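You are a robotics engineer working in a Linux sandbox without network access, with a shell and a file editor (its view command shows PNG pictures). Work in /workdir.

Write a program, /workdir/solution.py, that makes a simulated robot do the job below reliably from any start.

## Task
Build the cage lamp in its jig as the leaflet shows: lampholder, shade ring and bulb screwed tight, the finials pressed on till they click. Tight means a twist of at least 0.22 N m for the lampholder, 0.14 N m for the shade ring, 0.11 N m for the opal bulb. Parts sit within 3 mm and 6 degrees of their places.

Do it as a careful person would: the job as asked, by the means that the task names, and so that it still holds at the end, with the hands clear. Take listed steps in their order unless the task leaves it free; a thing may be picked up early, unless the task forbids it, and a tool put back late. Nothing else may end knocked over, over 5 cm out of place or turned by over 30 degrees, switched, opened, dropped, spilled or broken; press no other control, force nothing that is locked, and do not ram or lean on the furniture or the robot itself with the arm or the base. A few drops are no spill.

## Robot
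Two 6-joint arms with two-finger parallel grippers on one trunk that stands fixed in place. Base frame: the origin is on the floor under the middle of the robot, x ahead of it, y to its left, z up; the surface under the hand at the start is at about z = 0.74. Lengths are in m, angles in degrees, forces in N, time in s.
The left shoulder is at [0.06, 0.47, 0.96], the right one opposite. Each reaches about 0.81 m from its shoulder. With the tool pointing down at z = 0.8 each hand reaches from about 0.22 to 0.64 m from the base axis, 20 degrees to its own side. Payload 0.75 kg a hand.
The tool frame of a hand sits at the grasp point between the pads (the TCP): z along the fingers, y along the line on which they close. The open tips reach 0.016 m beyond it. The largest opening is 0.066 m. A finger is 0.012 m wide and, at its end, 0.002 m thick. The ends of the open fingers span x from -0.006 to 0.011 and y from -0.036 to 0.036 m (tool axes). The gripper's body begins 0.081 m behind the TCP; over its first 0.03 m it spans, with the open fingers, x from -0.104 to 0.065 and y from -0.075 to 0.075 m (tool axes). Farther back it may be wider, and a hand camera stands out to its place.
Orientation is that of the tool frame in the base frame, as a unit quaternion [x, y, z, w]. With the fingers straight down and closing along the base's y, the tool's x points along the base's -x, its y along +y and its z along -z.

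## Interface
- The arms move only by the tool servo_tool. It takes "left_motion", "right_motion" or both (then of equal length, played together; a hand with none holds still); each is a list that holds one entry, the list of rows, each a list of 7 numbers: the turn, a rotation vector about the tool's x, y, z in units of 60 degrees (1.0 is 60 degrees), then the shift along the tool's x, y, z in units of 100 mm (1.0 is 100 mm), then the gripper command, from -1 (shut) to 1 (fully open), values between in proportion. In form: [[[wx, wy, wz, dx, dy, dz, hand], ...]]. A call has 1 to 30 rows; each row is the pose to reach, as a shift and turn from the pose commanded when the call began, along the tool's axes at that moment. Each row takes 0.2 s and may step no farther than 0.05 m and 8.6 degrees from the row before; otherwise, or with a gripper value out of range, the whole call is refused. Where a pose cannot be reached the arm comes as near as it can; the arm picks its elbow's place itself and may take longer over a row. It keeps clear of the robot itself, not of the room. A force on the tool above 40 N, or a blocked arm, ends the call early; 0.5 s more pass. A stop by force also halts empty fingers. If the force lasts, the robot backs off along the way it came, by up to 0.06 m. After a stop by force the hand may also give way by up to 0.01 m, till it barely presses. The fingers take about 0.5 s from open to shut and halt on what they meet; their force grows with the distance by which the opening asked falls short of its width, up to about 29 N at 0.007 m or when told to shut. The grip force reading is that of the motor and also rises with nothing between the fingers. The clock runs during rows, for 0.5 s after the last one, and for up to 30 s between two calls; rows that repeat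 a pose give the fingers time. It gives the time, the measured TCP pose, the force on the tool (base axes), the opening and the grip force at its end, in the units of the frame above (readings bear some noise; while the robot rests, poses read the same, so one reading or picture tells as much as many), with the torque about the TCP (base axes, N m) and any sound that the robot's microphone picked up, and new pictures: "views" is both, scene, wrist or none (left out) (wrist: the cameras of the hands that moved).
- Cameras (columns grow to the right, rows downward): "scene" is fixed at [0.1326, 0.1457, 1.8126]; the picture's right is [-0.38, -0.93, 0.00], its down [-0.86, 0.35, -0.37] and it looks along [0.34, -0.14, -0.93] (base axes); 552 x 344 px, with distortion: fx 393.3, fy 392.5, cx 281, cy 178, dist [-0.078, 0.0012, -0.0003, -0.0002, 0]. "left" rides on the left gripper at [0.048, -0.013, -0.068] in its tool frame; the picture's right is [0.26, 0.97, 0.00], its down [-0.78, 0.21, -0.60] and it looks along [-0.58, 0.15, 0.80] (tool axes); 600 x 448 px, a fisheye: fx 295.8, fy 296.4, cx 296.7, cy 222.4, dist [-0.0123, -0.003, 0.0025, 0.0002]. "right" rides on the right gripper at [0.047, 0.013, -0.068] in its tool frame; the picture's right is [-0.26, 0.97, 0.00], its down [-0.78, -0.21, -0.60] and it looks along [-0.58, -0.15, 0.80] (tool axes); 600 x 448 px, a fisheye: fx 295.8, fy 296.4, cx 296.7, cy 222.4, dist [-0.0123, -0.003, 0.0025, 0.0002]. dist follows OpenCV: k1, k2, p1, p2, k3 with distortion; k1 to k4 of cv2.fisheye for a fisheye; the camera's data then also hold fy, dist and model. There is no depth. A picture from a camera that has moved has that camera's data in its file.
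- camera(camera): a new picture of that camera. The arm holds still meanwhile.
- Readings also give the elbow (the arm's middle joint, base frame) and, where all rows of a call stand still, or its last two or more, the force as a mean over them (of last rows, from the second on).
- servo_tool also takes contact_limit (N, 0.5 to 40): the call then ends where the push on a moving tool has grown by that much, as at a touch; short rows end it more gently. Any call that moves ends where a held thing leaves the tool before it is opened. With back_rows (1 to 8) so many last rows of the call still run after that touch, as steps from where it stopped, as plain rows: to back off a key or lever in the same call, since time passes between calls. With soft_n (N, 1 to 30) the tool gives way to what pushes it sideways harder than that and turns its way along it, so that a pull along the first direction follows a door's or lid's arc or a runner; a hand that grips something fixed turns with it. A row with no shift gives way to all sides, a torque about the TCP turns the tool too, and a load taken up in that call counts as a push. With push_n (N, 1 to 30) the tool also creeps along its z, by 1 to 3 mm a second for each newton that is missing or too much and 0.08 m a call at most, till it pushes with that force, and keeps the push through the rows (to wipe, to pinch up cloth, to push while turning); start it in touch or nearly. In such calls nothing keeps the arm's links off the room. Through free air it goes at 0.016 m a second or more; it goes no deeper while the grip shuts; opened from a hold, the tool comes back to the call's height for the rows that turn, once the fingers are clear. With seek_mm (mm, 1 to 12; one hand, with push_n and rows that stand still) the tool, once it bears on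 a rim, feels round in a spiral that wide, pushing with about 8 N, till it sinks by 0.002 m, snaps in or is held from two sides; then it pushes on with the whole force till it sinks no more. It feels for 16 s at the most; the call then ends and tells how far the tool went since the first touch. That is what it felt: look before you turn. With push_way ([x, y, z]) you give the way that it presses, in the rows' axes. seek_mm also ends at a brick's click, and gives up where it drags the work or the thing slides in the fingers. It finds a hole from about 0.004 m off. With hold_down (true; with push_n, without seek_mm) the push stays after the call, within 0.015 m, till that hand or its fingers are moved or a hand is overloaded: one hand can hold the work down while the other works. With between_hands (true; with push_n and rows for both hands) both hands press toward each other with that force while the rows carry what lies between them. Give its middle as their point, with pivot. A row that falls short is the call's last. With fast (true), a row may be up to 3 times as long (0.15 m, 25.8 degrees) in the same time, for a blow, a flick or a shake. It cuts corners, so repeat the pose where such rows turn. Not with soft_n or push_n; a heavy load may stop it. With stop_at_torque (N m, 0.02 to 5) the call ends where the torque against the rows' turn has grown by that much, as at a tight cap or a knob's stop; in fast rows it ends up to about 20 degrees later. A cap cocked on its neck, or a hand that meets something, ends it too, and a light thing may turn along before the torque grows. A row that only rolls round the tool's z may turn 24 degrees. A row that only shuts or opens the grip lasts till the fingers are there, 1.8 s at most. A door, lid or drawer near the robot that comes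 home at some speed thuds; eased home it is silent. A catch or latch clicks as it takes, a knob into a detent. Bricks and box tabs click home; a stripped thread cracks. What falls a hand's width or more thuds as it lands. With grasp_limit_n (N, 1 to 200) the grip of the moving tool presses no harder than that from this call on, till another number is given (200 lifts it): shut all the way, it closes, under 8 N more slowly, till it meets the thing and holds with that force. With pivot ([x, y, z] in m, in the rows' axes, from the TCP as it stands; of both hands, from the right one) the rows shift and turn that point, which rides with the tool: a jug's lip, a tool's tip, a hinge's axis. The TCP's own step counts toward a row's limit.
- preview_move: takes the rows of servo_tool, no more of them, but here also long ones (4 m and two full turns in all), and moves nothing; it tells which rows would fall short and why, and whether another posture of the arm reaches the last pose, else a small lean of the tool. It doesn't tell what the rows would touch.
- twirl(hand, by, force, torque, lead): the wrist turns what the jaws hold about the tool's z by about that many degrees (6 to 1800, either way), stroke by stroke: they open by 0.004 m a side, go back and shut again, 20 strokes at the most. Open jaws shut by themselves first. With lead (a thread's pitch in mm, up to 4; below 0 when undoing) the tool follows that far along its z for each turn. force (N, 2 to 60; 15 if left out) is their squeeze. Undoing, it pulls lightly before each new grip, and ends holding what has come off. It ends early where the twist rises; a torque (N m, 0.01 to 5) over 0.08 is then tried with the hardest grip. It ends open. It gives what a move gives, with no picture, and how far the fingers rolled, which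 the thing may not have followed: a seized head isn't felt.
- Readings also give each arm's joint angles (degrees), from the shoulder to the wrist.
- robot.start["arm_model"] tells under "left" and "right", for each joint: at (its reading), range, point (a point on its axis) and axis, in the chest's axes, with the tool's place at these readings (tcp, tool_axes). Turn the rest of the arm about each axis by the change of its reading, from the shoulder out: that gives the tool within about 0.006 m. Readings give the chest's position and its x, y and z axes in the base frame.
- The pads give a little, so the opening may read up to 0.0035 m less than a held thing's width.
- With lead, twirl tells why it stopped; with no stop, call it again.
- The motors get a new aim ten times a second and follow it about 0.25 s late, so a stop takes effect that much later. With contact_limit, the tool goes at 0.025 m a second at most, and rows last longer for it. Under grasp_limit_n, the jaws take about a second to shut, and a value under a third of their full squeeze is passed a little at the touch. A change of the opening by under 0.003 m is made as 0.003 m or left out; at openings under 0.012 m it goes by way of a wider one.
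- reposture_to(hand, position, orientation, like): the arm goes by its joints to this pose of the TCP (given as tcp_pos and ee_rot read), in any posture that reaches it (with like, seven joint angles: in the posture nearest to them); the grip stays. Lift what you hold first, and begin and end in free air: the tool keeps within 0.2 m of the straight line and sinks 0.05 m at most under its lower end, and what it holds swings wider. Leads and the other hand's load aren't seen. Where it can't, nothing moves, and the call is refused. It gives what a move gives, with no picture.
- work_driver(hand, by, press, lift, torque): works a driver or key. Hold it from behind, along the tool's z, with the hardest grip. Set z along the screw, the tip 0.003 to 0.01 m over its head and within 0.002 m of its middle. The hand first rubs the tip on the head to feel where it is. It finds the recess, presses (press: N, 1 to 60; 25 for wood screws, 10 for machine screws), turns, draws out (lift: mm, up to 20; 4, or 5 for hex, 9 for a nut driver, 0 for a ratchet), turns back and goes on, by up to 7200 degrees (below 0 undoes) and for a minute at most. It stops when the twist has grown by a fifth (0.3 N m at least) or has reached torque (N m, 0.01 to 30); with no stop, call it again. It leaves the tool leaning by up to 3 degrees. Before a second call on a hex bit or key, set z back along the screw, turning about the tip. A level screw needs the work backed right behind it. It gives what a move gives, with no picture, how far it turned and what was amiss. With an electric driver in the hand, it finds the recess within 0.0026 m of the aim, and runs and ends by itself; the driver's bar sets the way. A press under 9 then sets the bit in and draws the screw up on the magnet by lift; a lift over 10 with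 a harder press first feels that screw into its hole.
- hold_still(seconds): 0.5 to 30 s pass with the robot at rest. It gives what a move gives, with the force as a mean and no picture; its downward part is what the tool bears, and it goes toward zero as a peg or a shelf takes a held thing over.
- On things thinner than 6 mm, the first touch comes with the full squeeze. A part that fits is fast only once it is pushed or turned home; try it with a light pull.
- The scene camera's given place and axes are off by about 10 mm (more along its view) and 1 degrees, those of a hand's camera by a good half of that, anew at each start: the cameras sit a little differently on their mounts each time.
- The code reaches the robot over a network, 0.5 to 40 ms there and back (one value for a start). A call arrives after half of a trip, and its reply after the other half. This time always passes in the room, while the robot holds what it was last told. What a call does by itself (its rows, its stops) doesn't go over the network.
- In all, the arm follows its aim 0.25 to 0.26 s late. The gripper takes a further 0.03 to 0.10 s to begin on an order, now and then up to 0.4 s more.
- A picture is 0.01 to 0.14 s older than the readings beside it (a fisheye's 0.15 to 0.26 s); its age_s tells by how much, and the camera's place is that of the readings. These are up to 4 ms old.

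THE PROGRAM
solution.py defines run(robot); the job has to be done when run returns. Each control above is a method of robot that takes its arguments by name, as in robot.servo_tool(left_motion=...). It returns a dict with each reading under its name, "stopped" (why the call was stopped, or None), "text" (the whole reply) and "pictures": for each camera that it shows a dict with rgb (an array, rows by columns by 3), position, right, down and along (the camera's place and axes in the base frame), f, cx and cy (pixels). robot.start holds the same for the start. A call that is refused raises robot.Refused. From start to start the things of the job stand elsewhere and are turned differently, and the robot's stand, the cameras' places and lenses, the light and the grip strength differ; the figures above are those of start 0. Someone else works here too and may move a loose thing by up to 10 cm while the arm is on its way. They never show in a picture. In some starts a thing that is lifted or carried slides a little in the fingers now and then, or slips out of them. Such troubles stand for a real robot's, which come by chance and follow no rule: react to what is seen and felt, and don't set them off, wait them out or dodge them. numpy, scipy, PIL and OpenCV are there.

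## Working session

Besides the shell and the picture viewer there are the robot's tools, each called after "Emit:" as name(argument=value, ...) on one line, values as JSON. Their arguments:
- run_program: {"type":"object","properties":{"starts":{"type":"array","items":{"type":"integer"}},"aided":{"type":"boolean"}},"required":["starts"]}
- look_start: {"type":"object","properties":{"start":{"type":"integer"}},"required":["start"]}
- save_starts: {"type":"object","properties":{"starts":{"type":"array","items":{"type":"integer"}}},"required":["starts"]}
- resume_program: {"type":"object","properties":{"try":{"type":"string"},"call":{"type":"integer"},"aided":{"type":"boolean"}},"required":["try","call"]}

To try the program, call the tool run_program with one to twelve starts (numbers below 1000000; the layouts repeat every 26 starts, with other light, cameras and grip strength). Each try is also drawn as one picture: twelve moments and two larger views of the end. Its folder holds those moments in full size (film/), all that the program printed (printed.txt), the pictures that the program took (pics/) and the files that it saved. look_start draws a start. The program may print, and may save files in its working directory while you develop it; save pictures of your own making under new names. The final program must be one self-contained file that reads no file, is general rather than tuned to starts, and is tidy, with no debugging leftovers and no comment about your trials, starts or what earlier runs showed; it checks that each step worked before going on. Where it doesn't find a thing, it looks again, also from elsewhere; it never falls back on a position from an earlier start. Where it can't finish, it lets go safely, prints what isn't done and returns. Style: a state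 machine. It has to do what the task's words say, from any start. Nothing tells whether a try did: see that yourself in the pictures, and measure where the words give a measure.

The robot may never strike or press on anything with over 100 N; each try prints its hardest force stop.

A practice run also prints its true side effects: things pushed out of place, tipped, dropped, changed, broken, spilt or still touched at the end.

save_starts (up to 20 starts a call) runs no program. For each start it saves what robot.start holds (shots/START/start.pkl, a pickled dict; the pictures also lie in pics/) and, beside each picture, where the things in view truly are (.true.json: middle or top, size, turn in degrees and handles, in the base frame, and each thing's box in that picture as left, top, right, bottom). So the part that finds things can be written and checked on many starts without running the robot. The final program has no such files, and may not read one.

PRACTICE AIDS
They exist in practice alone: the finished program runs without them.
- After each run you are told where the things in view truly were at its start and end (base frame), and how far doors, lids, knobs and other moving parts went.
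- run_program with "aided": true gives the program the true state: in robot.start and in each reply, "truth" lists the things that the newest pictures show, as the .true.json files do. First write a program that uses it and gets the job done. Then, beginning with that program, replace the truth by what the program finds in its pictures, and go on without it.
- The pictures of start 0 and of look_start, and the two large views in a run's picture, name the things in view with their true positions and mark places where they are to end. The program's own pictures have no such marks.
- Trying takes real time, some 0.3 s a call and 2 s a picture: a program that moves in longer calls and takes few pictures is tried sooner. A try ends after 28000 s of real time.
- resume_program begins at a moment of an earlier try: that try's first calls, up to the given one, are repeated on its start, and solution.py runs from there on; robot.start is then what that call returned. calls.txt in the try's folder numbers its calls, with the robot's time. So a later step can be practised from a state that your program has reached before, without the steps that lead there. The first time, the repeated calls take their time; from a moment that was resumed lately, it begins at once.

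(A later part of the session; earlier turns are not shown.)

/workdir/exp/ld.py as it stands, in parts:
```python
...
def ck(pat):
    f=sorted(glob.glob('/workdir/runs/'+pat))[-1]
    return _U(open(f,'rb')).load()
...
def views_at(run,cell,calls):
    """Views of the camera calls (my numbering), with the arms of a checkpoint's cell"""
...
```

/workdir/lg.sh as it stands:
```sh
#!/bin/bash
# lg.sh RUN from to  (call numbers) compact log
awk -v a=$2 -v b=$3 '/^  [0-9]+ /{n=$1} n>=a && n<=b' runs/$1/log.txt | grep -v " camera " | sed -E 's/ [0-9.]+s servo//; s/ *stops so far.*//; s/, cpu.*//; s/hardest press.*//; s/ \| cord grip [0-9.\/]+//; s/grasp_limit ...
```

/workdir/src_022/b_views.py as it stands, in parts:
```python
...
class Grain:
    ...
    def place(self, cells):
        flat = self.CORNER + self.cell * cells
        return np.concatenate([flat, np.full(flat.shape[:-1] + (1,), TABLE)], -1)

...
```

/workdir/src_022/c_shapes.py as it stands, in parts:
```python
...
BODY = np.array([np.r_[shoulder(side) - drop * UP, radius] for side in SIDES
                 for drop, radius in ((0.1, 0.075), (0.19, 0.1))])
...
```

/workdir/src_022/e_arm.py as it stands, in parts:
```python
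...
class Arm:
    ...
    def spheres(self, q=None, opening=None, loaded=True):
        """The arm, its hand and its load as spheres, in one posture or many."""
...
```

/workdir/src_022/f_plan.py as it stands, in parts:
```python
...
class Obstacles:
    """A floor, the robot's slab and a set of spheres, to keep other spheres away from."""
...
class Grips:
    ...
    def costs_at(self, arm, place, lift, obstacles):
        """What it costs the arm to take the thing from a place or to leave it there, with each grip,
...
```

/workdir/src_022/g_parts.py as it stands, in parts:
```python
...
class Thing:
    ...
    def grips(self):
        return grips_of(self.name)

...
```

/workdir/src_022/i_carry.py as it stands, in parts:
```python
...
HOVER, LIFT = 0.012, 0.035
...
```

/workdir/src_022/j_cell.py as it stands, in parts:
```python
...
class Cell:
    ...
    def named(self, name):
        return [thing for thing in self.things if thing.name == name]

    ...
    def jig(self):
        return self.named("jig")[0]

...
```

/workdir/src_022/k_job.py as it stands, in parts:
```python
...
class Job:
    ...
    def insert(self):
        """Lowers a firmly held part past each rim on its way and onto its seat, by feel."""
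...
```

Emit:
run_program(starts=[102,101,79,97])

```text
start 102: the program ran to its end; ended at 1911 s after 808 calls; force stops 0; side effects: none; picture: runs/022_start102/film.png
truly, at the start (base frame, m): cord grip middle [0.525, -0.245, 0.793], turned -90.0 degrees; lamp collar middle [0.517, -0.186, 0.748], turned 90.0 degrees; slotted hub middle [0.28, -0.009, 0.76], turned 31.0 degrees; brass sleeve middle [0.522, -0.104, 0.765], turned -23.0 degrees; cage rib middle [0.473, 0.365, 0.847], turned 0.0 degrees; cage rib middle [0.473, 0.315, 0.847], turned 0.0 degrees; cage rib middle [0.473, 0.265, 0.847], turned 0.0 degrees; cage rib middle [0.473, 0.215, 0.847], turned 0.0 degrees; cage rib middle [0.473, 0.165, 0.847], turned 0.0 degrees; cage rib middle [0.473, 0.115, 0.847], turned 0.0 degrees; cage hoop middle [0.388, -0.306, 0.75], turned -90.0 degrees; lampholder middle [0.534, -0.293, 0.792], turned -93.0 degrees; shade ring middle [0.525, -0.375, 0.77], turned -90.0 degrees; opal bulb middle [0.577, -0.484, 0.762], turned -164.0 degrees; brass finial middle [0.562, 0.33, 0.748], turned -110.0 degrees; brass finial middle [0.33, 0.109, 0.748], turned -10.0 degrees
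truly, at the end (base frame, m): slotted hub middle [0.42, -0.05, 0.818], turned -31.0 degrees; brass sleeve middle [0.42, -0.05, 0.849], turned -103.0 degrees; cage rib middle [0.482, -0.016, 0.905], turned 29.0 degrees; cage rib middle [0.421, 0.02, 0.905], turned 89.0 degrees; cage rib middle [0.359, -0.015, 0.905], turned 149.0 degrees; cage rib middle [0.359, -0.084, 0.905], turned -151.0 degrees; cage rib middle [0.419, -0.12, 0.905], turned -91.0 degrees; cage rib middle [0.48, -0.087, 0.905], turned -31.0 degrees; cage hoop middle [0.42, -0.05, 0.996], turned -90.0 degrees; lampholder middle [0.42, -0.05, 0.866], turned -27.0 degrees; shade ring middle [0.42, -0.05, 0.88], turned 180.0 degrees; opal bulb middle [0.421, -0.049, 0.92], turned 59.0 degrees; brass finial middle [0.49, -0.011, 1.007], turned 3.0 degrees; brass finial middle [0.351, -0.011, 1.007], turned -3.0 degrees; brass finial middle [0.421, 0.029, 1.007], turned -167.0 degrees; brass finial middle [0.488, -0.091, 1.007], turned 166.0 degrees
bring: the right arm dropped
bring: the right arm dropped
bring: the left arm dropped
choose: no way was found to carry the finial
choose: no way was found to carry the finial
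choose: no way was found to carry the finial
choose: no way was found to carry the finial
choose: no way was found to carry the finial
choose: no way was found to carry the finial
choose: no way was found to carry the finial
choose: no way was found to carry the finial
Not fitted: 1 x finial
ended at call 808 time 1911 fitted 19

start 101: the program ran to its end; ended at 1443 s after 632 calls; force stops 0; side effects: none; picture: runs/022_start101/film.png
truly, at the start (base frame, m): cord grip middle [0.575, -0.295, 0.793], turned -90.0 degrees; lamp collar middle [0.578, -0.161, 0.748], turned -3.0 degrees; slotted hub middle [0.428, -0.283, 0.76], turned -102.0 degrees; brass sleeve middle [0.383, -0.149, 0.765], turned -40.0 degrees; cage rib middle [0.523, 0.315, 0.847], turned 0.0 degrees; cage rib middle [0.523, 0.265, 0.847], turned 0.0 degrees; cage rib middle [0.523, 0.215, 0.847], turned 0.0 degrees; cage rib middle [0.523, 0.165, 0.847], turned 0.0 degrees; cage rib middle [0.523, 0.115, 0.847], turned 0.0 degrees; cage rib middle [0.523, 0.065, 0.847], turned 0.0 degrees; cage hoop middle [0.364, -0.454, 0.754], turned -92.0 degrees; lampholder middle [0.566, -0.351, 0.783], turned -148.0 degrees; shade ring middle [0.575, -0.425, 0.77], turned -90.0 degrees; opal bulb middle [0.616, -0.535, 0.762], turned 14.0 degrees; brass finial middle [0.337, 0.05, 0.748], turned -91.0 degrees; brass finial middle [0.289, 0.002, 0.748], turned -22.0 degrees
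truly, at the end (base frame, m): cord grip middle [0.47, -0.1, 0.801], turned -30.0 degrees; slotted hub middle [0.47, -0.1, 0.818], turned 30.0 degrees; brass sleeve middle [0.383, -0.149, 0.765], turned -40.0 degrees; cage rib middle [0.531, -0.065, 0.905], turned 30.0 degrees; cage rib middle [0.47, -0.03, 0.905], turned 90.0 degrees; cage rib middle [0.411, -0.135, 0.906], turned -150.0 degrees; cage rib middle [0.47, -0.17, 0.905], turned -90.0 degrees; cage rib middle [0.531, -0.135, 0.905], turned -30.0 degrees; cage rib middle [0.409, -0.065, 0.905], turned 150.0 degrees; cage hoop middle [0.47, -0.099, 0.996], turned 90.0 degrees; lampholder middle [0.566, -0.351, 0.783], turned -148.0 degrees; shade ring middle [0.575, -0.425, 0.77], turned -90.0 degrees; opal bulb middle [0.616, -0.535, 0.762], turned 14.0 degrees; brass finial middle [0.539, -0.14, 1.007], turned -91.0 degrees; brass finial middle [0.47, -0.179, 1.007], turned -176.0 degrees; brass finial middle [0.404, -0.138, 1.007], turned -117.0 degrees
bring: the right arm dropped
fetch: the collar is not where it was
bring: the right arm dropped
insert: the right arm cannot reach a pose
bring: the left arm dropped
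bring: the left arm dropped
bring: the right arm dropped
The lamp is built.
ended at call 632 time 1443 fitted 20

start 79: the program ran to its end; ended at 1509 s after 683 calls; force stops 3, the hardest at 40 N; side effects: cl rib0 on the floor; picture: runs/022_start79/film.png
truly, at the start (base frame, m): cord grip middle [0.625, -0.145, 0.793], turned -90.0 degrees; lamp collar middle [0.451, 0.327, 0.748], turned 3.0 degrees; slotted hub middle [0.627, 0.087, 0.76], turned -58.0 degrees; brass sleeve middle [0.423, 0.122, 0.765], turned -134.0 degrees; cage rib middle [0.573, 0.465, 0.847], turned 0.0 degrees; cage rib middle [0.573, 0.415, 0.847], turned 0.0 degrees; cage rib middle [0.573, 0.365, 0.847], turned 0.0 degrees; cage rib middle [0.573, 0.315, 0.847], turned 0.0 degrees; cage rib middle [0.573, 0.265, 0.847], turned 0.0 degrees; cage rib middle [0.573, 0.215, 0.847], turned 0.0 degrees; cage hoop middle [0.445, -0.301, 0.754], turned -85.0 degrees; lampholder middle [0.624, -0.211, 0.792], turned -86.0 degrees; shade ring middle [0.623, -0.282, 0.77], turned -92.0 degrees; opal bulb middle [0.402, -0.081, 0.762], turned 94.0 degrees; brass finial middle [0.441, 0.383, 0.748], turned 29.0 degrees; brass finial middle [0.363, 0.2, 0.748], turned -131.0 degrees
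truly, at the end (base frame, m): cord grip middle [0.521, 0.05, 0.801], turned -30.0 degrees; slotted hub middle [0.521, 0.05, 0.818], turned 30.0 degrees; brass sleeve middle [0.423, 0.122, 0.765], turned -134.0 degrees; cage rib middle [0.393, 0.081, 0.759], turned 22.0 degrees; cage rib middle [0.585, 0.086, 0.904], turned 30.0 degrees; cage rib middle [0.524, -0.02, 0.906], turned -90.0 degrees; cage rib middle [0.524, 0.121, 0.905], turned 90.0 degrees; cage rib middle [0.585, 0.015, 0.904], turned -30.0 degrees; cage hoop middle [0.445, -0.301, 0.754], turned -85.0 degrees; lampholder middle [0.624, -0.211, 0.792], turned -86.0 degrees; shade ring middle [0.623, -0.282, 0.77], turned -92.0 degrees; opal bulb middle [0.402, -0.081, 0.762], turned 94.0 degrees; brass finial middle [0.442, 0.384, 0.748], turned 28.0 degrees; brass finial middle [0.363, 0.2, 0.748], turned -131.0 degrees; brass finial middle [0.45, 0.515, 0.748], turned -18.0 degrees; brass finial middle [0.351, 0.357, 0.748], turned -137.0 degrees
grasp: the left arm stopped in row 4 (left hand): the force on the tool passed its limit at 40 N (the readings are from after the stop); the commanded pose is now the measured one
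bring: the left arm stopped in row 4 (left hand): the force on the tool passed its limit at 40 N (the readings are from after the stop); the commanded pose is now the measured one
bring: the left arm stopped in row 4 (left hand): the force on the tool passed its limit at 40 N (the readings are from after the stop); the commanded pose is now the measured one
bring: the left arm dropped
align: the rib has slid in the fingers
align: the rib has slid in the fingers
bring: the left arm dropped
bring: the left arm dropped
search_table: no rib was found
search_table: no rib was found
search_table: no rib was found
search_table: no rib was found
search_table: no rib was found
search_table: no rib was found
search_table: no rib was found
search_table: no rib was found
Not fitted: 2 x rib, 1 x hoop, 6 x finial
ended at call 683 time 1509 fitted 11

start 97: the program ran to its end; ended at 755 s after 360 calls; force stops 0; side effects: none; picture: runs/022_start97/film.png
truly, at the start (base frame, m): cord grip middle [0.625, -0.195, 0.793], turned -90.0 degrees; lamp collar middle [0.408, -0.016, 0.748], turned -92.0 degrees; slotted hub middle [0.508, -0.144, 0.76], turned -61.0 degrees; brass sleeve middle [0.444, 0.078, 0.765], turned 130.0 degrees; cage rib middle [0.573, 0.415, 0.847], turned 0.0 degrees; cage rib middle [0.573, 0.365, 0.847], turned 0.0 degrees; cage rib middle [0.573, 0.315, 0.847], turned 0.0 degrees; cage rib middle [0.573, 0.265, 0.847], turned 0.0 degrees; cage rib middle [0.573, 0.215, 0.847], turned 0.0 degrees; cage rib middle [0.573, 0.165, 0.847], turned 0.0 degrees; cage hoop middle [0.484, -0.321, 0.752], turned -90.0 degrees; lampholder middle [0.619, -0.244, 0.792], turned -91.0 degrees; shade ring middle [0.625, -0.325, 0.77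], turned -90.0 degrees; opal bulb middle [0.625, -0.381, 0.796], turned -90.0 degrees; brass finial middle [0.448, 0.203, 0.748], turned -26.0 degrees; brass finial middle [0.456, 0.34, 0.748], turned -169.0 degrees
truly, at the end (base frame, m): cord grip middle [0.52, 0.0, 0.801], turned -90.0 degrees; lamp collar middle [0.52, 0.0, 0.79], turned -59.0 degrees; slotted hub middle [0.533, -0.188, 0.76], turned 79.0 degrees; brass sleeve middle [0.444, 0.078, 0.765], turned 130.0 degrees; cage rib middle [0.573, 0.415, 0.847], turned 0.0 degrees; cage rib middle [0.573, 0.365, 0.847], turned 0.0 degrees; cage rib middle [0.573, 0.315, 0.847], turned 0.0 degrees; cage rib middle [0.573, 0.265, 0.847], turned 0.0 degrees; cage rib middle [0.573, 0.215, 0.847], turned 0.0 degrees; cage rib middle [0.573, 0.165, 0.847], turned 0.0 degrees; cage hoop middle [0.484, -0.321, 0.752], turned -90.0 degrees; lampholder middle [0.619, -0.244, 0.792], turned -91.0 degrees; shade ring middle [0.625, -0.325, 0.77], turned -90.0 degrees; opal bulb middle [0.625, -0.381, 0.796], turned -90.0 degrees; brass finial middle [0.448, 0.203, 0.748], turned -26.0 degrees; brass finial middle [0.321, 0.292, 0.748], turned 110.0 degrees
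bring: the right arm dropped
search_table: no hub was found
search_table: no hub was found
search_table: no hub was found
search_table: no hub was found
search_table: no hub was found
search_table: no hub was found
search_table: no hub was found
Not fitted: 1 x hub, 1 x lampholder, 1 x sleeve, 1 x shade ring, 1 x bulb, 6 x rib, 1 x hoop, 6 x finial
ended at call 360 time 755 fitted 2
```

```bash
cd /workdir; cat cl.sh; grep -n "DROP\|SETBACK" runs/022_start97/log.txt | head; ./cl.sh runs/022_start97 60 140 200 2>/dev/null | head -70
```

```text
#!/bin/bash
# cl.sh RUN from to [width]: very compact log
./lg.sh $1 $2 $3 400 | sed -E 's/^  FIT [0-9]+_[0-9]+_[a-z]+ /FIT /; s/ \| jig.*drift/ dr/; s/ T\[[^]]*\]( g-?[0-9]+)?//; s/ \(call.*//; s/stopped in row/row/; s/ +/ /g; s/\(the readings.*//; s/\((left|right) hand\)//' | cut -c1-${4:-150} | tr '\n' ' ' | sed -E 's/ +/ /g; s/ (PLAN|SETBACK|ALIGN|FETCH|RECOVER)/\n\1/g'; echo
119:  DROP ['hub', 0, 0.5] at [519 -35 930]
123:  SETBACK the right arm dropped
175:  SETBACK no hub was found
217:  SETBACK no hub was found
259:  SETBACK no hub was found
301:  SETBACK no hub was found
343:  SETBACK no hub was found
353:  SETBACK the right arm did not get to its goal
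386:  SETBACK no hub was found
428:  SETBACK no hub was found
```

View /workdir/runs/022_start97/film.png

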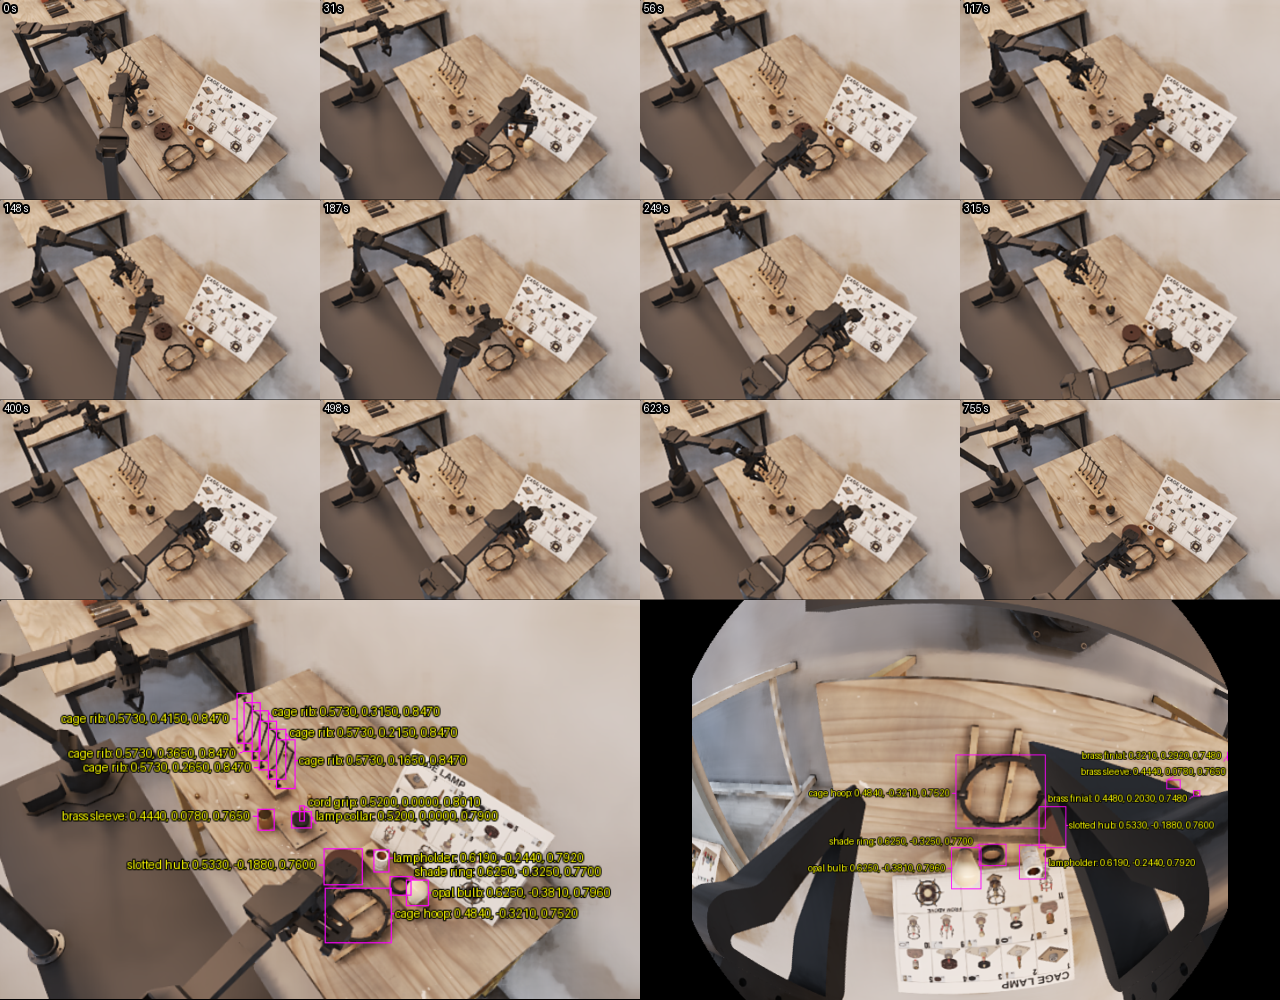

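```bash
cd /workdir; ls runs/022_start97/ runs/022_start97/pics | head -30; grep -n "camera" runs/022_start97/log.txt | sed -n 25,34p; sed -n 110,135p runs/022_start97/log.txt | cut -c1-200; cat src/c_shapes.py | sed -n 120,172p
```

```text
runs/022_start97/:
calls.txt
ck
film
film.png
fit
learn.pkl
log.txt
pics
printed.txt
solution.py
survey36.pkl

runs/022_start97/pics:
000_left.json
000_left.png
000_right.json
000_right.png
000_scene.json
000_scene.png
006_right.json
006_right.png
009_right.json
009_right.png
011_right.json
011_right.png
014_right.json
014_right.png
016_right.json
016_right.png
103:  73 camera left
104:  74 camera right
110:  76 camera right
129:  88 camera right
131:  90 camera right
133:  92 camera right
138:  94 camera right
140:  96 camera right
142:  98 camera right
144:  100 camera right
  76 camera right
  FIT 0076_9_hub 1 hub 0.78/244 d[0.0 1.1 0.0][0.0 0.0 -0.0] drift [0.0 0.3 0.2]
GRASP hub (call 75, 187s, cpu 52) wall 10:56:17
  77 189.2s servo r10  hold[1.8 -0.5 0.3][0.0 0.3 0.0] w46.6 F[-3 -2 -2] T[0.00 -0.11 -0.05] g0  
  78 190.6s servo r4  hold[0.5 0.4 0.8][0.1 0.2 0.1] w46.6 F[1 0 -2] T[0.06 0.07 -0.01] g0  
  79 191.5s servo r1 grasp_limit_n=200  hold[0.5 0.5 0.6][-0.1 0.2 0.0] w30.2 F[-1 -1 0] T[0.05 -0.23 -0.15] g33  
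  80 193.4s servo r7  seat[-16.1 -144.2 -25.8][-0.2 0.6 29.3] w30.2 F[-6 -4 -4] T[0.09 -0.18 -0.15] g33  
BRING hub (call 80, 193s, cpu 52) wall 10:56:30
  81 196.5s servo r11  seat[1.4 -30.6 112.5][3.6 -8.7 24.7] w30.2 F[-11 -9 -3] T[0.17 -0.10 -0.08] g33  
  DROP ['hub', 0, 0.5] at [519 -35 930]
  82 197.5s servo r1 grasp_limit_n=200  hold[-0.4 -0.5 0.6][0.1 0.1 0.4] w42.3 F[-7 -5 -1] T[-0.10 0.18 0.06] g0  
  83 198.4s servo r1 grasp_limit_n=200  hold[-1.1 -1.6 0.6][0.4 -0.2 0.4] w0.0 F[-0 -1 1] T[-0.12 0.16 0.08] g26  
  84 199.2s repos r  seat[3.4 -29.6 113.8][4.0 -9.1 24.3] w0.0 F[-1 0 -2] T[0.10 -0.17 -0.05] g26  
  SETBACK the right arm dropped
RECOVER hub (call 84, 199s, cpu 52) wall 10:56:44
  85 200.3s servo r1 grasp_limit_n=200  hold[0.8 -0.1 0.5][0.0 0.3 -0.3] w47.0 F[4 4 0] T[-0.12 0.08 0.07] g0  
  86 202.7s servo r9  hold[2.9 -1.2 -48.9][0.1 0.4 -0.7] w47.0 F[8 6 2] T[-0.20 0.07 0.07] g0  
SEARCH hub (call 86, 203s, cpu 52) wall 10:56:50
  87 205.0s servo r8   w65.9 F[-8 -7 -2] T[0.07 -0.26 0.02] g0  
  88 camera right
  89 208.6s servo r14   w65.9 F[3 7 1] T[-0.08 0.12 -0.01] g0  
  90 camera right
  91 213.9s servo r23   w65.9 F[-2 -2 -3] T[0.11 -0.17 0.02] g0  
  92 camera right
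TIDY  (call 91, 214s, cpu 53) wall 10:57:16
CHOOSE  (call 91, 214s, cpu 53) wall 10:57:16
def fingers(opening):
    finger = FINGER + [0, opening / 2, 0, 0]
    return np.vstack([finger, finger * [1, -1, 1, 1]])


def hand_balls(opening):
    return np.vstack([fingers(opening), PALM])


def placed(t, spheres):
    return np.c_[apply(t, spheres[:, :3]), spheres[:, 3]]


def underside(spheres):
    return (spheres[:, 2] - spheres[:, 3]).min()


RIB_PATH = np.array([(x, 0, z) for x, z in ((0, 4.4), (0, 26.3), (31.8, 46.3), (59.9, 118.8), (35.7, 154.9), (35.7, 166.3))])
DOME = [(27.3 * np.cos(a), 76.3 + 27.3 * np.sin(a)) for a in rad(np.arange(0, 81, 16))]
SLANT = pose((0, 0, 4), rot(1, rad(30)))

SHAPES = {
    "jig": lambda: Shape(
        [(box(-54.8, 54.8, -54.8, 54.8, 0, 11.8), PLAIN), (lathe((21, 11.8), (21, 33)), PLAIN)],
        [(hexagon(22.6, 33), DARK)] + [(ring(4, 12, 12) + [x, y, 0], PLAIN) for x in (-42, 42) for y in (-42, 42)]),
    "racks": lambda: Shape(
        [(box(75, 135, -415, -165, 0, 24), PLAIN), (box(-5, 45, 140, 440, 0, 24), PLAIN),
         (box(-160, 30, -321, -309, 0, 12), PLAIN), (box(-160, 30, -391, -379, 0, 12), PLAIN)], spacing=2.5),
    "leaflet": lambda: Shape([(apply(SLANT, box(0, 4, -210, 210, 0, 301)), BRIGHT)], spacing=6),
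    "cord grip": lambda: Shape(
        [(np.array([hexagon(21.6, 0.1), hexagon(21.6, 30)]), DARK), (np.array([hexagon(13.7, 30), hexagon(13.7, 85)]), DARK),
         (lathe((4.3, 85), (4.3, 97.9)), DARK)], spacing=1.5),
    "collar": lambda: Shape([(lathe((19, 0.1), (26.8, 5), (26.8, 16)), DARK)], [(ring(8.3, 16, 24), DARK)]),
    "hub": lambda: Shape(
        [(lathe((52, 0), (52, 26)), DARK), (lathe((15, 26), (15, 40)), PLAIN)],
        [(hexagon(14.3, 40), DARK)] + [(slot @ rot(2, rad(30)).T, DARK) for slot in six_round(oblong(35, 45, -2.6, 2.6, 26))]),
    "lampholder": lambda: Shape(
        [(lathe((19.1, 0.3), (19.1, 56)), PLAIN)],
        [(ring(13.4, 56, 32), DARK), (ring(5.3, 0.3, 24)[::-1], DARK)]),
    "sleeve": lambda: Shape([(lathe((22, 0.3), (22, 49.2)), DARK)], [(ring(19.7, 49.2), DARK)]),
    "shade ring": lambda: Shape([(lathe((26.9, 0.3), (26.9, 11.4)), DARK)], [(ring(19.4, 11.4), PLAIN)]),
    "bulb": lambda: Shape([(lathe((12.7, 0), (12.7, 25)), PLAIN), (lathe((14.3, 25), (17.2, 40), (25.6, 66), *DOME), BRIGHT)]),
    "rib": lambda: Shape(
        [(bar(RIB_PATH, (0, 1, 0), 4, 5.2), DARK), (box(-5.4, 10.8, -5.2, 5.2, 0, 4.4), DARK),
         (box(-4.7, 4.7, -1.8, 1.8, -21.4, 0), DARK), (box(28.4, 43, -2, 2, 166.3, 170.7), DARK),
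         (lathe((1.7, 170.7), (1.7, 180), (0.3, 184.5))[:, ::4] + [35.7, 0, 0], PLAIN)], spacing=1.5),
    "hoop": lambda: Shape(
        [(part, DARK) for part in six_round(bar(polar(76.3, np.linspace(0.11, rad(60) - 0.11, 8), 2.5), UP, 4.4, 9.3))
         + six_round(box(66, 86.8, -8.2, 8.2, 0.3, 4.7))],
        [(eye, DARK) for eye in six_round(oblong(71.2, 81.6, -2.7, 2.7, 4.7))]),
    "finial": lambda: Shape([(lathe((7.4, 0), (7.4, 9.5), (6.4, 14), (3, 16.2))[:, ::2], PLAIN)],
                            [(ring(3.5, 0, 12)[::-1], DARK)], spacing=1.2),
}
```

```bash
cd /workdir; cat mont.py | head -20; python mont.py runs/022_start97/pics/088_right.png runs/022_start97/pics/090_right.png runs/022_start97/pics/092_right.png 2>&1 | tail -1; for s in 102 79 101; do echo == $s; grep -n "DROP\|SETBACK" runs/022_start$s/log.txt | cut -c1-130 | head -20; done
```

```text
import sys,cv2,numpy as np
# usage: mont.py out cols scale rot files...
out,cols,sc,rot=sys.argv[1],int(sys.argv[2]),float(sys.argv[3]),int(sys.argv[4])
ims=[]
for f in sys.argv[5:]:
    im=cv2.imread(f)
    if rot: im=cv2.rotate(im,cv2.ROTATE_180)
    im=cv2.resize(im,(int(600*sc),int(448*sc)),interpolation=cv2.INTER_CUBIC if sc>1 else cv2.INTER_AREA)
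    cv2.putText(im,f.split('/')[-1][:-4],(4,16),0,0.55,(0,255,0),2); ims.append(im)
while len(ims)%cols: ims.append(ims[0]*0)
cv2.imwrite(out,np.vstack([np.hstack(ims[i:i+cols]) for i in range(0,len(ims),cols)]))
ValueError: invalid literal for int() with base 10: 'runs/022_start97/pics/090_right.png'
== 102
87:  DROP ['cord grip', 0, 0.5] at [429 -102 879]
91:  SETBACK the right arm dropped
346:  SETBACK the right arm stopped in row 3 (right hand): the torque grew by the amount asked; the commanded pose is now the meas
464:  SETBACK the right arm stopped in row 5 (right hand): the torque grew by the amount asked; the commanded pose is now the meas
563:  SETBACK the right arm stopped in row 4 (right hand): the torque grew by the amount asked; the commanded pose is now the meas
922:  DROP ['hoop', 0, 0.3] at [396 -304 953]
926:  SETBACK the right arm dropped
1075:  DROP ['finial', 2, 0.6] at [459 82 1018]
1079:  SETBACK the left arm dropped
1244:  SETBACK no way was found to carry the finial
1247:  SETBACK no way was found to carry the finial
1250:  SETBACK no way was found to carry the finial
1253:  SETBACK no way was found to carry the finial
1256:  SETBACK no way was found to carry the finial
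1259:  SETBACK no way was found to carry the finial
1262:  SETBACK no way was found to carry the finial
1265:  SETBACK no way was found to carry the finial
== 79
119:  SETBACK the left arm stopped in row 4 (left hand): the force on the tool passed its limit at 40 N (the readings are from aft
125:  SETBACK the left arm stopped in row 4 (left hand): the force on the tool passed its limit at 40 N (the readings are from aft
131:  SETBACK the left arm stopped in row 4 (left hand): the force on the tool passed its limit at 40 N (the readings are from aft
167:  SETBACK the right arm did not get to its goal
203:  DROP ['rib', 0, 0.5] at [644 617 1170]
207:  SETBACK the left arm dropped
238:  SETBACK the rib has slid in the fingers
254:  SETBACK the rib has slid in the fingers
383:  DROP ['rib', 2, 0.9] at [549 148 987]
387:  SETBACK the left arm dropped
459:  DROP ['rib', 3, 0.3] at [461 321 906]
463:  SETBACK the left arm dropped
583:  SETBACK no rib was found
631:  SETBACK no rib was found
679:  SETBACK no rib was found
727:  SETBACK no rib was found
759:  SETBACK the left arm did not get to its goal
776:  SETBACK no rib was found
823:  SETBACK no rib was found
871:  SETBACK no rib was found
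== 101
52:  DROP ['finial', 0, 0.95] at [277 58 759]
56:  SETBACK the right arm dropped
108:  SETBACK the collar is not where it was
130:  DROP ['collar', 0, 0.4] at [508 -156 870]
134:  SETBACK the right arm dropped
167:  SETBACK the right arm cannot reach a pose
335:  DROP ['rib', 1, 0.5] at [371 154 901]
339:  SETBACK the left arm dropped
513:  DROP ['rib', 4, 0.9] at [384 33 1033]
517:  SETBACK the left arm dropped
873:  DROP ['finial', 3, 0.4] at [354 53 1077]
877:  SETBACK the right arm dropped
```

```bash
cd /workdir; python mont.py v/a.png 3 0.75 1 runs/022_start97/pics/088_right.png runs/022_start97/pics/090_right.png runs/022_start97/pics/092_right.png
```

```text
[ WARN:0@0.006] global loadsave.cpp:275 findDecoder imread_('runs/022_start97/pics/088_right.png'): can't open/read file: check file path/integrity
Traceback (most recent call last):
  File "/workdir/mont.py", line 8, in <module>
    im=cv2.resize(im,(int(600*sc),int(448*sc)),interpolation=cv2.INTER_CUBIC if sc>1 else cv2.INTER_AREA)
cv2.error: OpenCV(4.12.0) /io/opencv/modules/imgproc/src/resize.cpp:4208: error: (-215:Assertion failed) !ssize.empty() in function 'resize'
```

View /workdir/v/a.png

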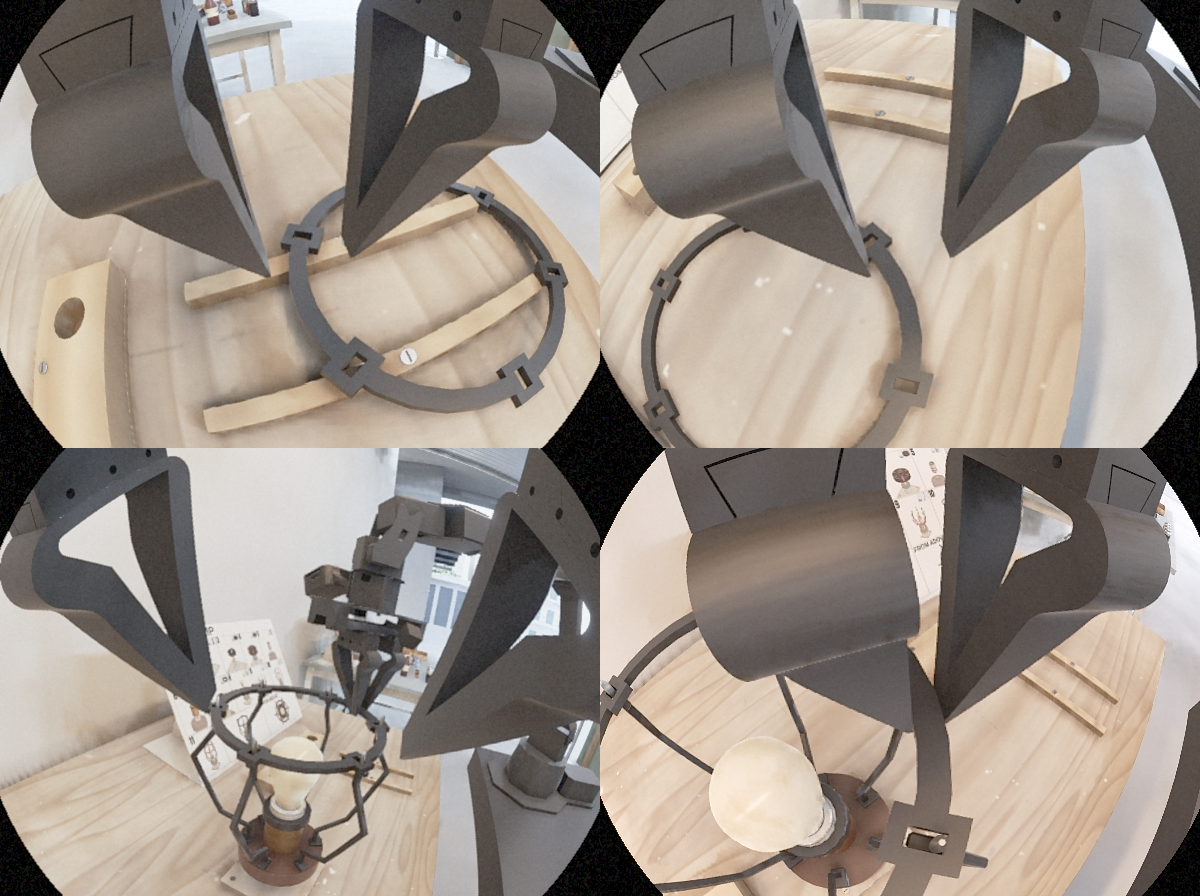

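```bash
cd /workdir; ls runs/022_start97/pics | grep png | sed -n 24,36p | tr '\n' ' '; f=$(ls runs/022_start97/pics/*.png | awk -F/ '{n=substr($4,1,3)+0; if(n>=87&&n<=94)print}' | head -3); python mont.py v/a.png 3 0.75 1 $f
```

```text
070_right.png 072_right.png 078_right.png 081_left.png 092_left.png 093_right.png 096_right.png 109_right.png 112_right.png 114_right.png 116_right.png 119_right.png 121_right.png 
```

View /workdir/v/a.png

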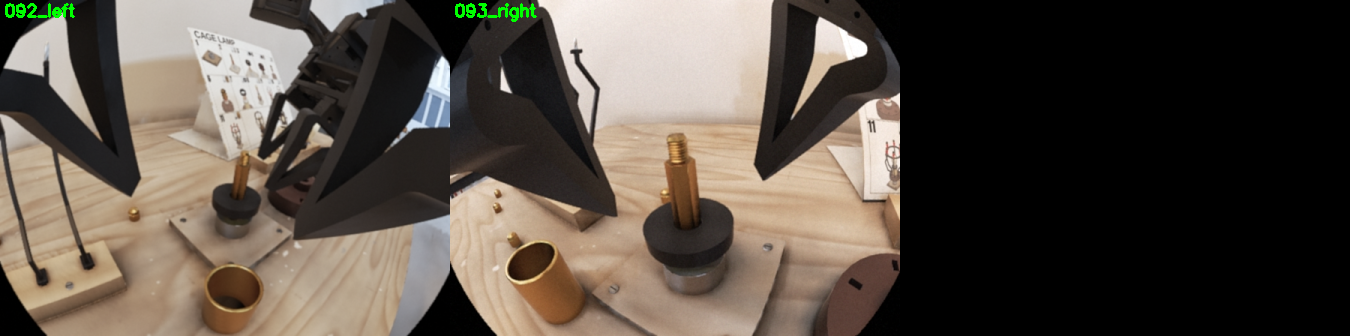

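```bash
cd /workdir; python mont.py v/a.png 3 0.75 1 runs/022_start97/pics/{109,112,114}_right.png
```

```text
(no output)
```

View /workdir/v/a.png

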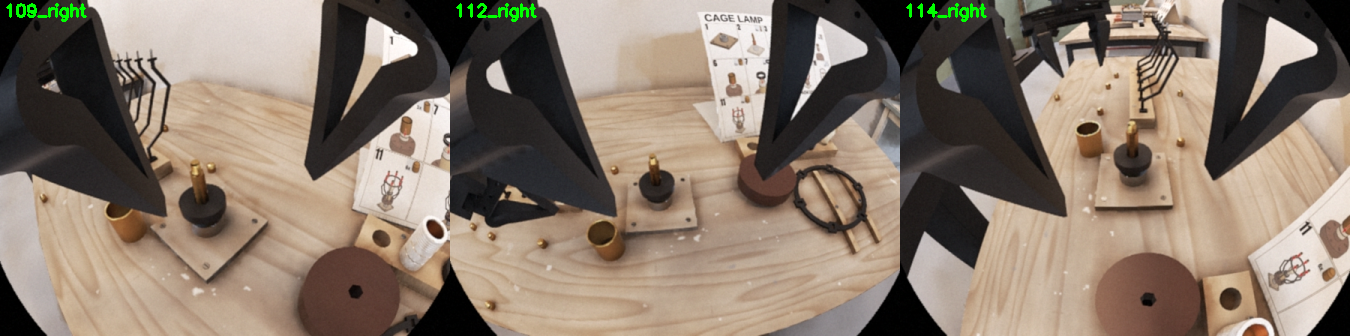

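```bash
cd /workdir; sed -n 1070,1110p runs/022_start102/log.txt | cut -c1-150 | grep -v "camera\|servo"; sed -n 1236,1246p runs/022_start102/log.txt | cut -c1-150; cat exp/ld.py; python - <<'E'
from dev import *
import sys; sys.path.insert(0,'exp')
from ld import *
import glob
f=sorted(glob.glob('runs/022_start102/ck/*choose*'))[-1]; print(f)
job,st=ck(f) if False else (None,None)
E
```

```text
BRING finial (call 708, 1674s, cpu 153) wall 11:57:46
  DROP ['finial', 2, 0.6] at [459 82 1018]
  714 1688.0s repos l  seat[43.1 56.2 17.1][0.5 0.8 -2.3] w0.0 F[-0 0 -2] T[-0.19 -0.05 0.01] g22  
  SETBACK the left arm dropped
RECOVER finial (call 714, 1688s, cpu 153) wall 11:58:13
SEARCH finial (call 716, 1691s, cpu 153) wall 11:58:17
TIDY  (call 721, 1705s, cpu 157) wall 11:58:42
CHOOSE  (call 721, 1705s, cpu 157) wall 11:58:42
  PLAN finial left cost 0.3 lean 24>24
FETCH finial (call 721, 1705s, cpu 159) wall 11:58:44
  FIT 0724_80_finial 1 finial 0.86/61 d[0.2 -0.0 0.0][0.0 0.0 0.0] drift [0.1 -0.0 0.1]
GRASP finial (call 723, 1714s, cpu 159) wall 11:58:56
BRING finial (call 727, 1719s, cpu 159) wall 11:59:06
ALIGN finial (call 729, 1727s, cpu 159) wall 11:59:24
  FIT 0732_81_finial 2 finial 0.81/90 d[0.2 -0.1 -1.0][0.0 1.7 -0.0] | rib 0.75/256 d[-0.0 -0.0 0.0][0.0 0.4 0.5] | hoop 0.66/262 d[0.9 1.0 0.0][-0.2 
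  GAUGED seat[-0.7 1.2 20.5][0.0 1.2 -0.5] doubt [-0.55 0.30]
  FIT 0803_97_finial 2 finial 0.78/89 d[2.0 0.4 0.8][1.3 -0.2 0.0] | rib 0.68/189 d[-0.0 0.0 0.0][0.8 -0.9 0.4] | hoop 0.75/121 d[-0.7 0.4 0.0][0.1 -0
  GAUGED seat[2.0 0.4 1.4][0.6 0.4 0.4] doubt [-0.64 -0.16]
PRESS finial (call 801, 1888s, cpu 174) wall 12:06:09
  804 1891.0s servo l10  seat[-1.9 1.4 -3.3][0.6 0.6 -0.3] w13.8 F[-5 6 -5] T[-0.17 0.05 0.03] g28   heard: snap
LEAVE finial (call 804, 1891s, cpu 174) wall 12:06:22
  805 1891.7s servo l1 grasp_limit_n=200   w33.0 F[5 -5 1] T[0.18 0.10 -0.06] g0  
  806 1893.6s servo l7   w33.0 F[-5 7 -5] T[-0.20 -0.04 0.08] g0  
CHOOSE  (call 806, 1894s, cpu 174) wall 12:06:30
  SETBACK no way was found to carry the finial
RECOVER  (call 806, 1894s, cpu 175) wall 12:06:31
CHOOSE  (call 806, 1894s, cpu 175) wall 12:06:31
import sys; sys.path.insert(0,'/workdir')
from dev import *
import pickle as _pk
class _U(_pk.Unpickler):
    def persistent_load(s,p): return globals()[p[1]] if p[0]=='c' else None
def _vset(s,d): s.__dict__.update(d); s.rgb=np.asarray(s.picture['rgb'],np.float32)
View.__setstate__=_vset
def ck(pat):
    f=sorted(glob.glob('/workdir/runs/'+pat))[-1]
    return _U(open(f,'rb')).load()
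import json as _js
def views_at(run,cell,calls):
    """Views of the camera calls (my numbering), with the arms of a checkpoint's cell"""
    cams=[int(l.split()[0]) for l in open('/workdir/runs/%s/log.txt'%run) if ' camera ' in l[:16]]
    files=sorted((f for f in glob.glob('/workdir/runs/%s/pics/*.json'%run) if not f.split('/')[-1].startswith('000')),key=lambda f:int(f.split('/')[-1].split('_')[0]))
    assert len(cams)==len(files),(len(cams),len(files)); V=[]
    for n in calls:
        f=files[cams.index(n)]; p=_js.load(open(f)); p['rgb']=cv2.imread(f[:-4]+'png')[...,::-1].copy(); side=f[:-5].split('_')[-1]
        V.append(View([a for a in cell.arms if a.side==side][0],p))
    return V
runs/022_start102/ck/0806_68_choose.pkl
```

```bash
cd /workdir; export OMP_NUM_THREADS=1; python - <<'E'
import sys; sys.path.insert(0,'exp')
from ld import *
job,st=ck('022_start102/ck/0806*choose*'); c=job.cell
for t in c.things:
    if t.name=='finial': print(t.seat is not None, np.round(t.middle*1e3), np.round(t.place[:3,2],2))
print(c.jig.place[:3,3])
t=[t for t in c.named('finial') if not t.seat][0]
for arm in c.arms:
    k=t.grips.costs_at(arm,t.place,LIFT,Obstacles(c.spheres([t]))); k2=t.grips.costs_at(arm,t.place,LIFT,Obstacles(BODY)); print(arm.side,k.min(),k2.min())
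E
ls runs/022_start102/pics | tail -0; grep -n "camera" runs/022_start102/log.txt | awk '$2>=716 && $2<=722'; python - <<'E'
import sys; sys.path.insert(0,'/workdir/exp')
from ld import *
job,st=ck('022_start102/ck/0721*tidy*')
V=views_at('022_start102',job.cell,[718,720,722])
cv2.imwrite('v/a.png',np.hstack([cv2.rotate(np.uint8(v.rgb[...,::-1]),cv2.ROTATE_180) for v in V]))
E
```

```text
True [ 483.  -94. 1007.] [ 0.02 -0.01  1.  ]
True [ 344.  -15. 1006.] [-0.03 -0.    1.  ]
True [ 418.   26. 1007.] [0.01 0.02 1.  ]
True [ 415. -133. 1007.] [ 0.01 -0.02  1.  ]
True [ 484.  -15. 1007.] [0.01 0.01 1.  ]
False [470.  84. 748.] [0. 0. 1.]
[ 0.41 -0.05  0.74]
left inf 0.0010319739784642144
right inf 0.44338653980431286
1085:  718 camera left
1087:  720 camera left
1089:  722 camera left
```

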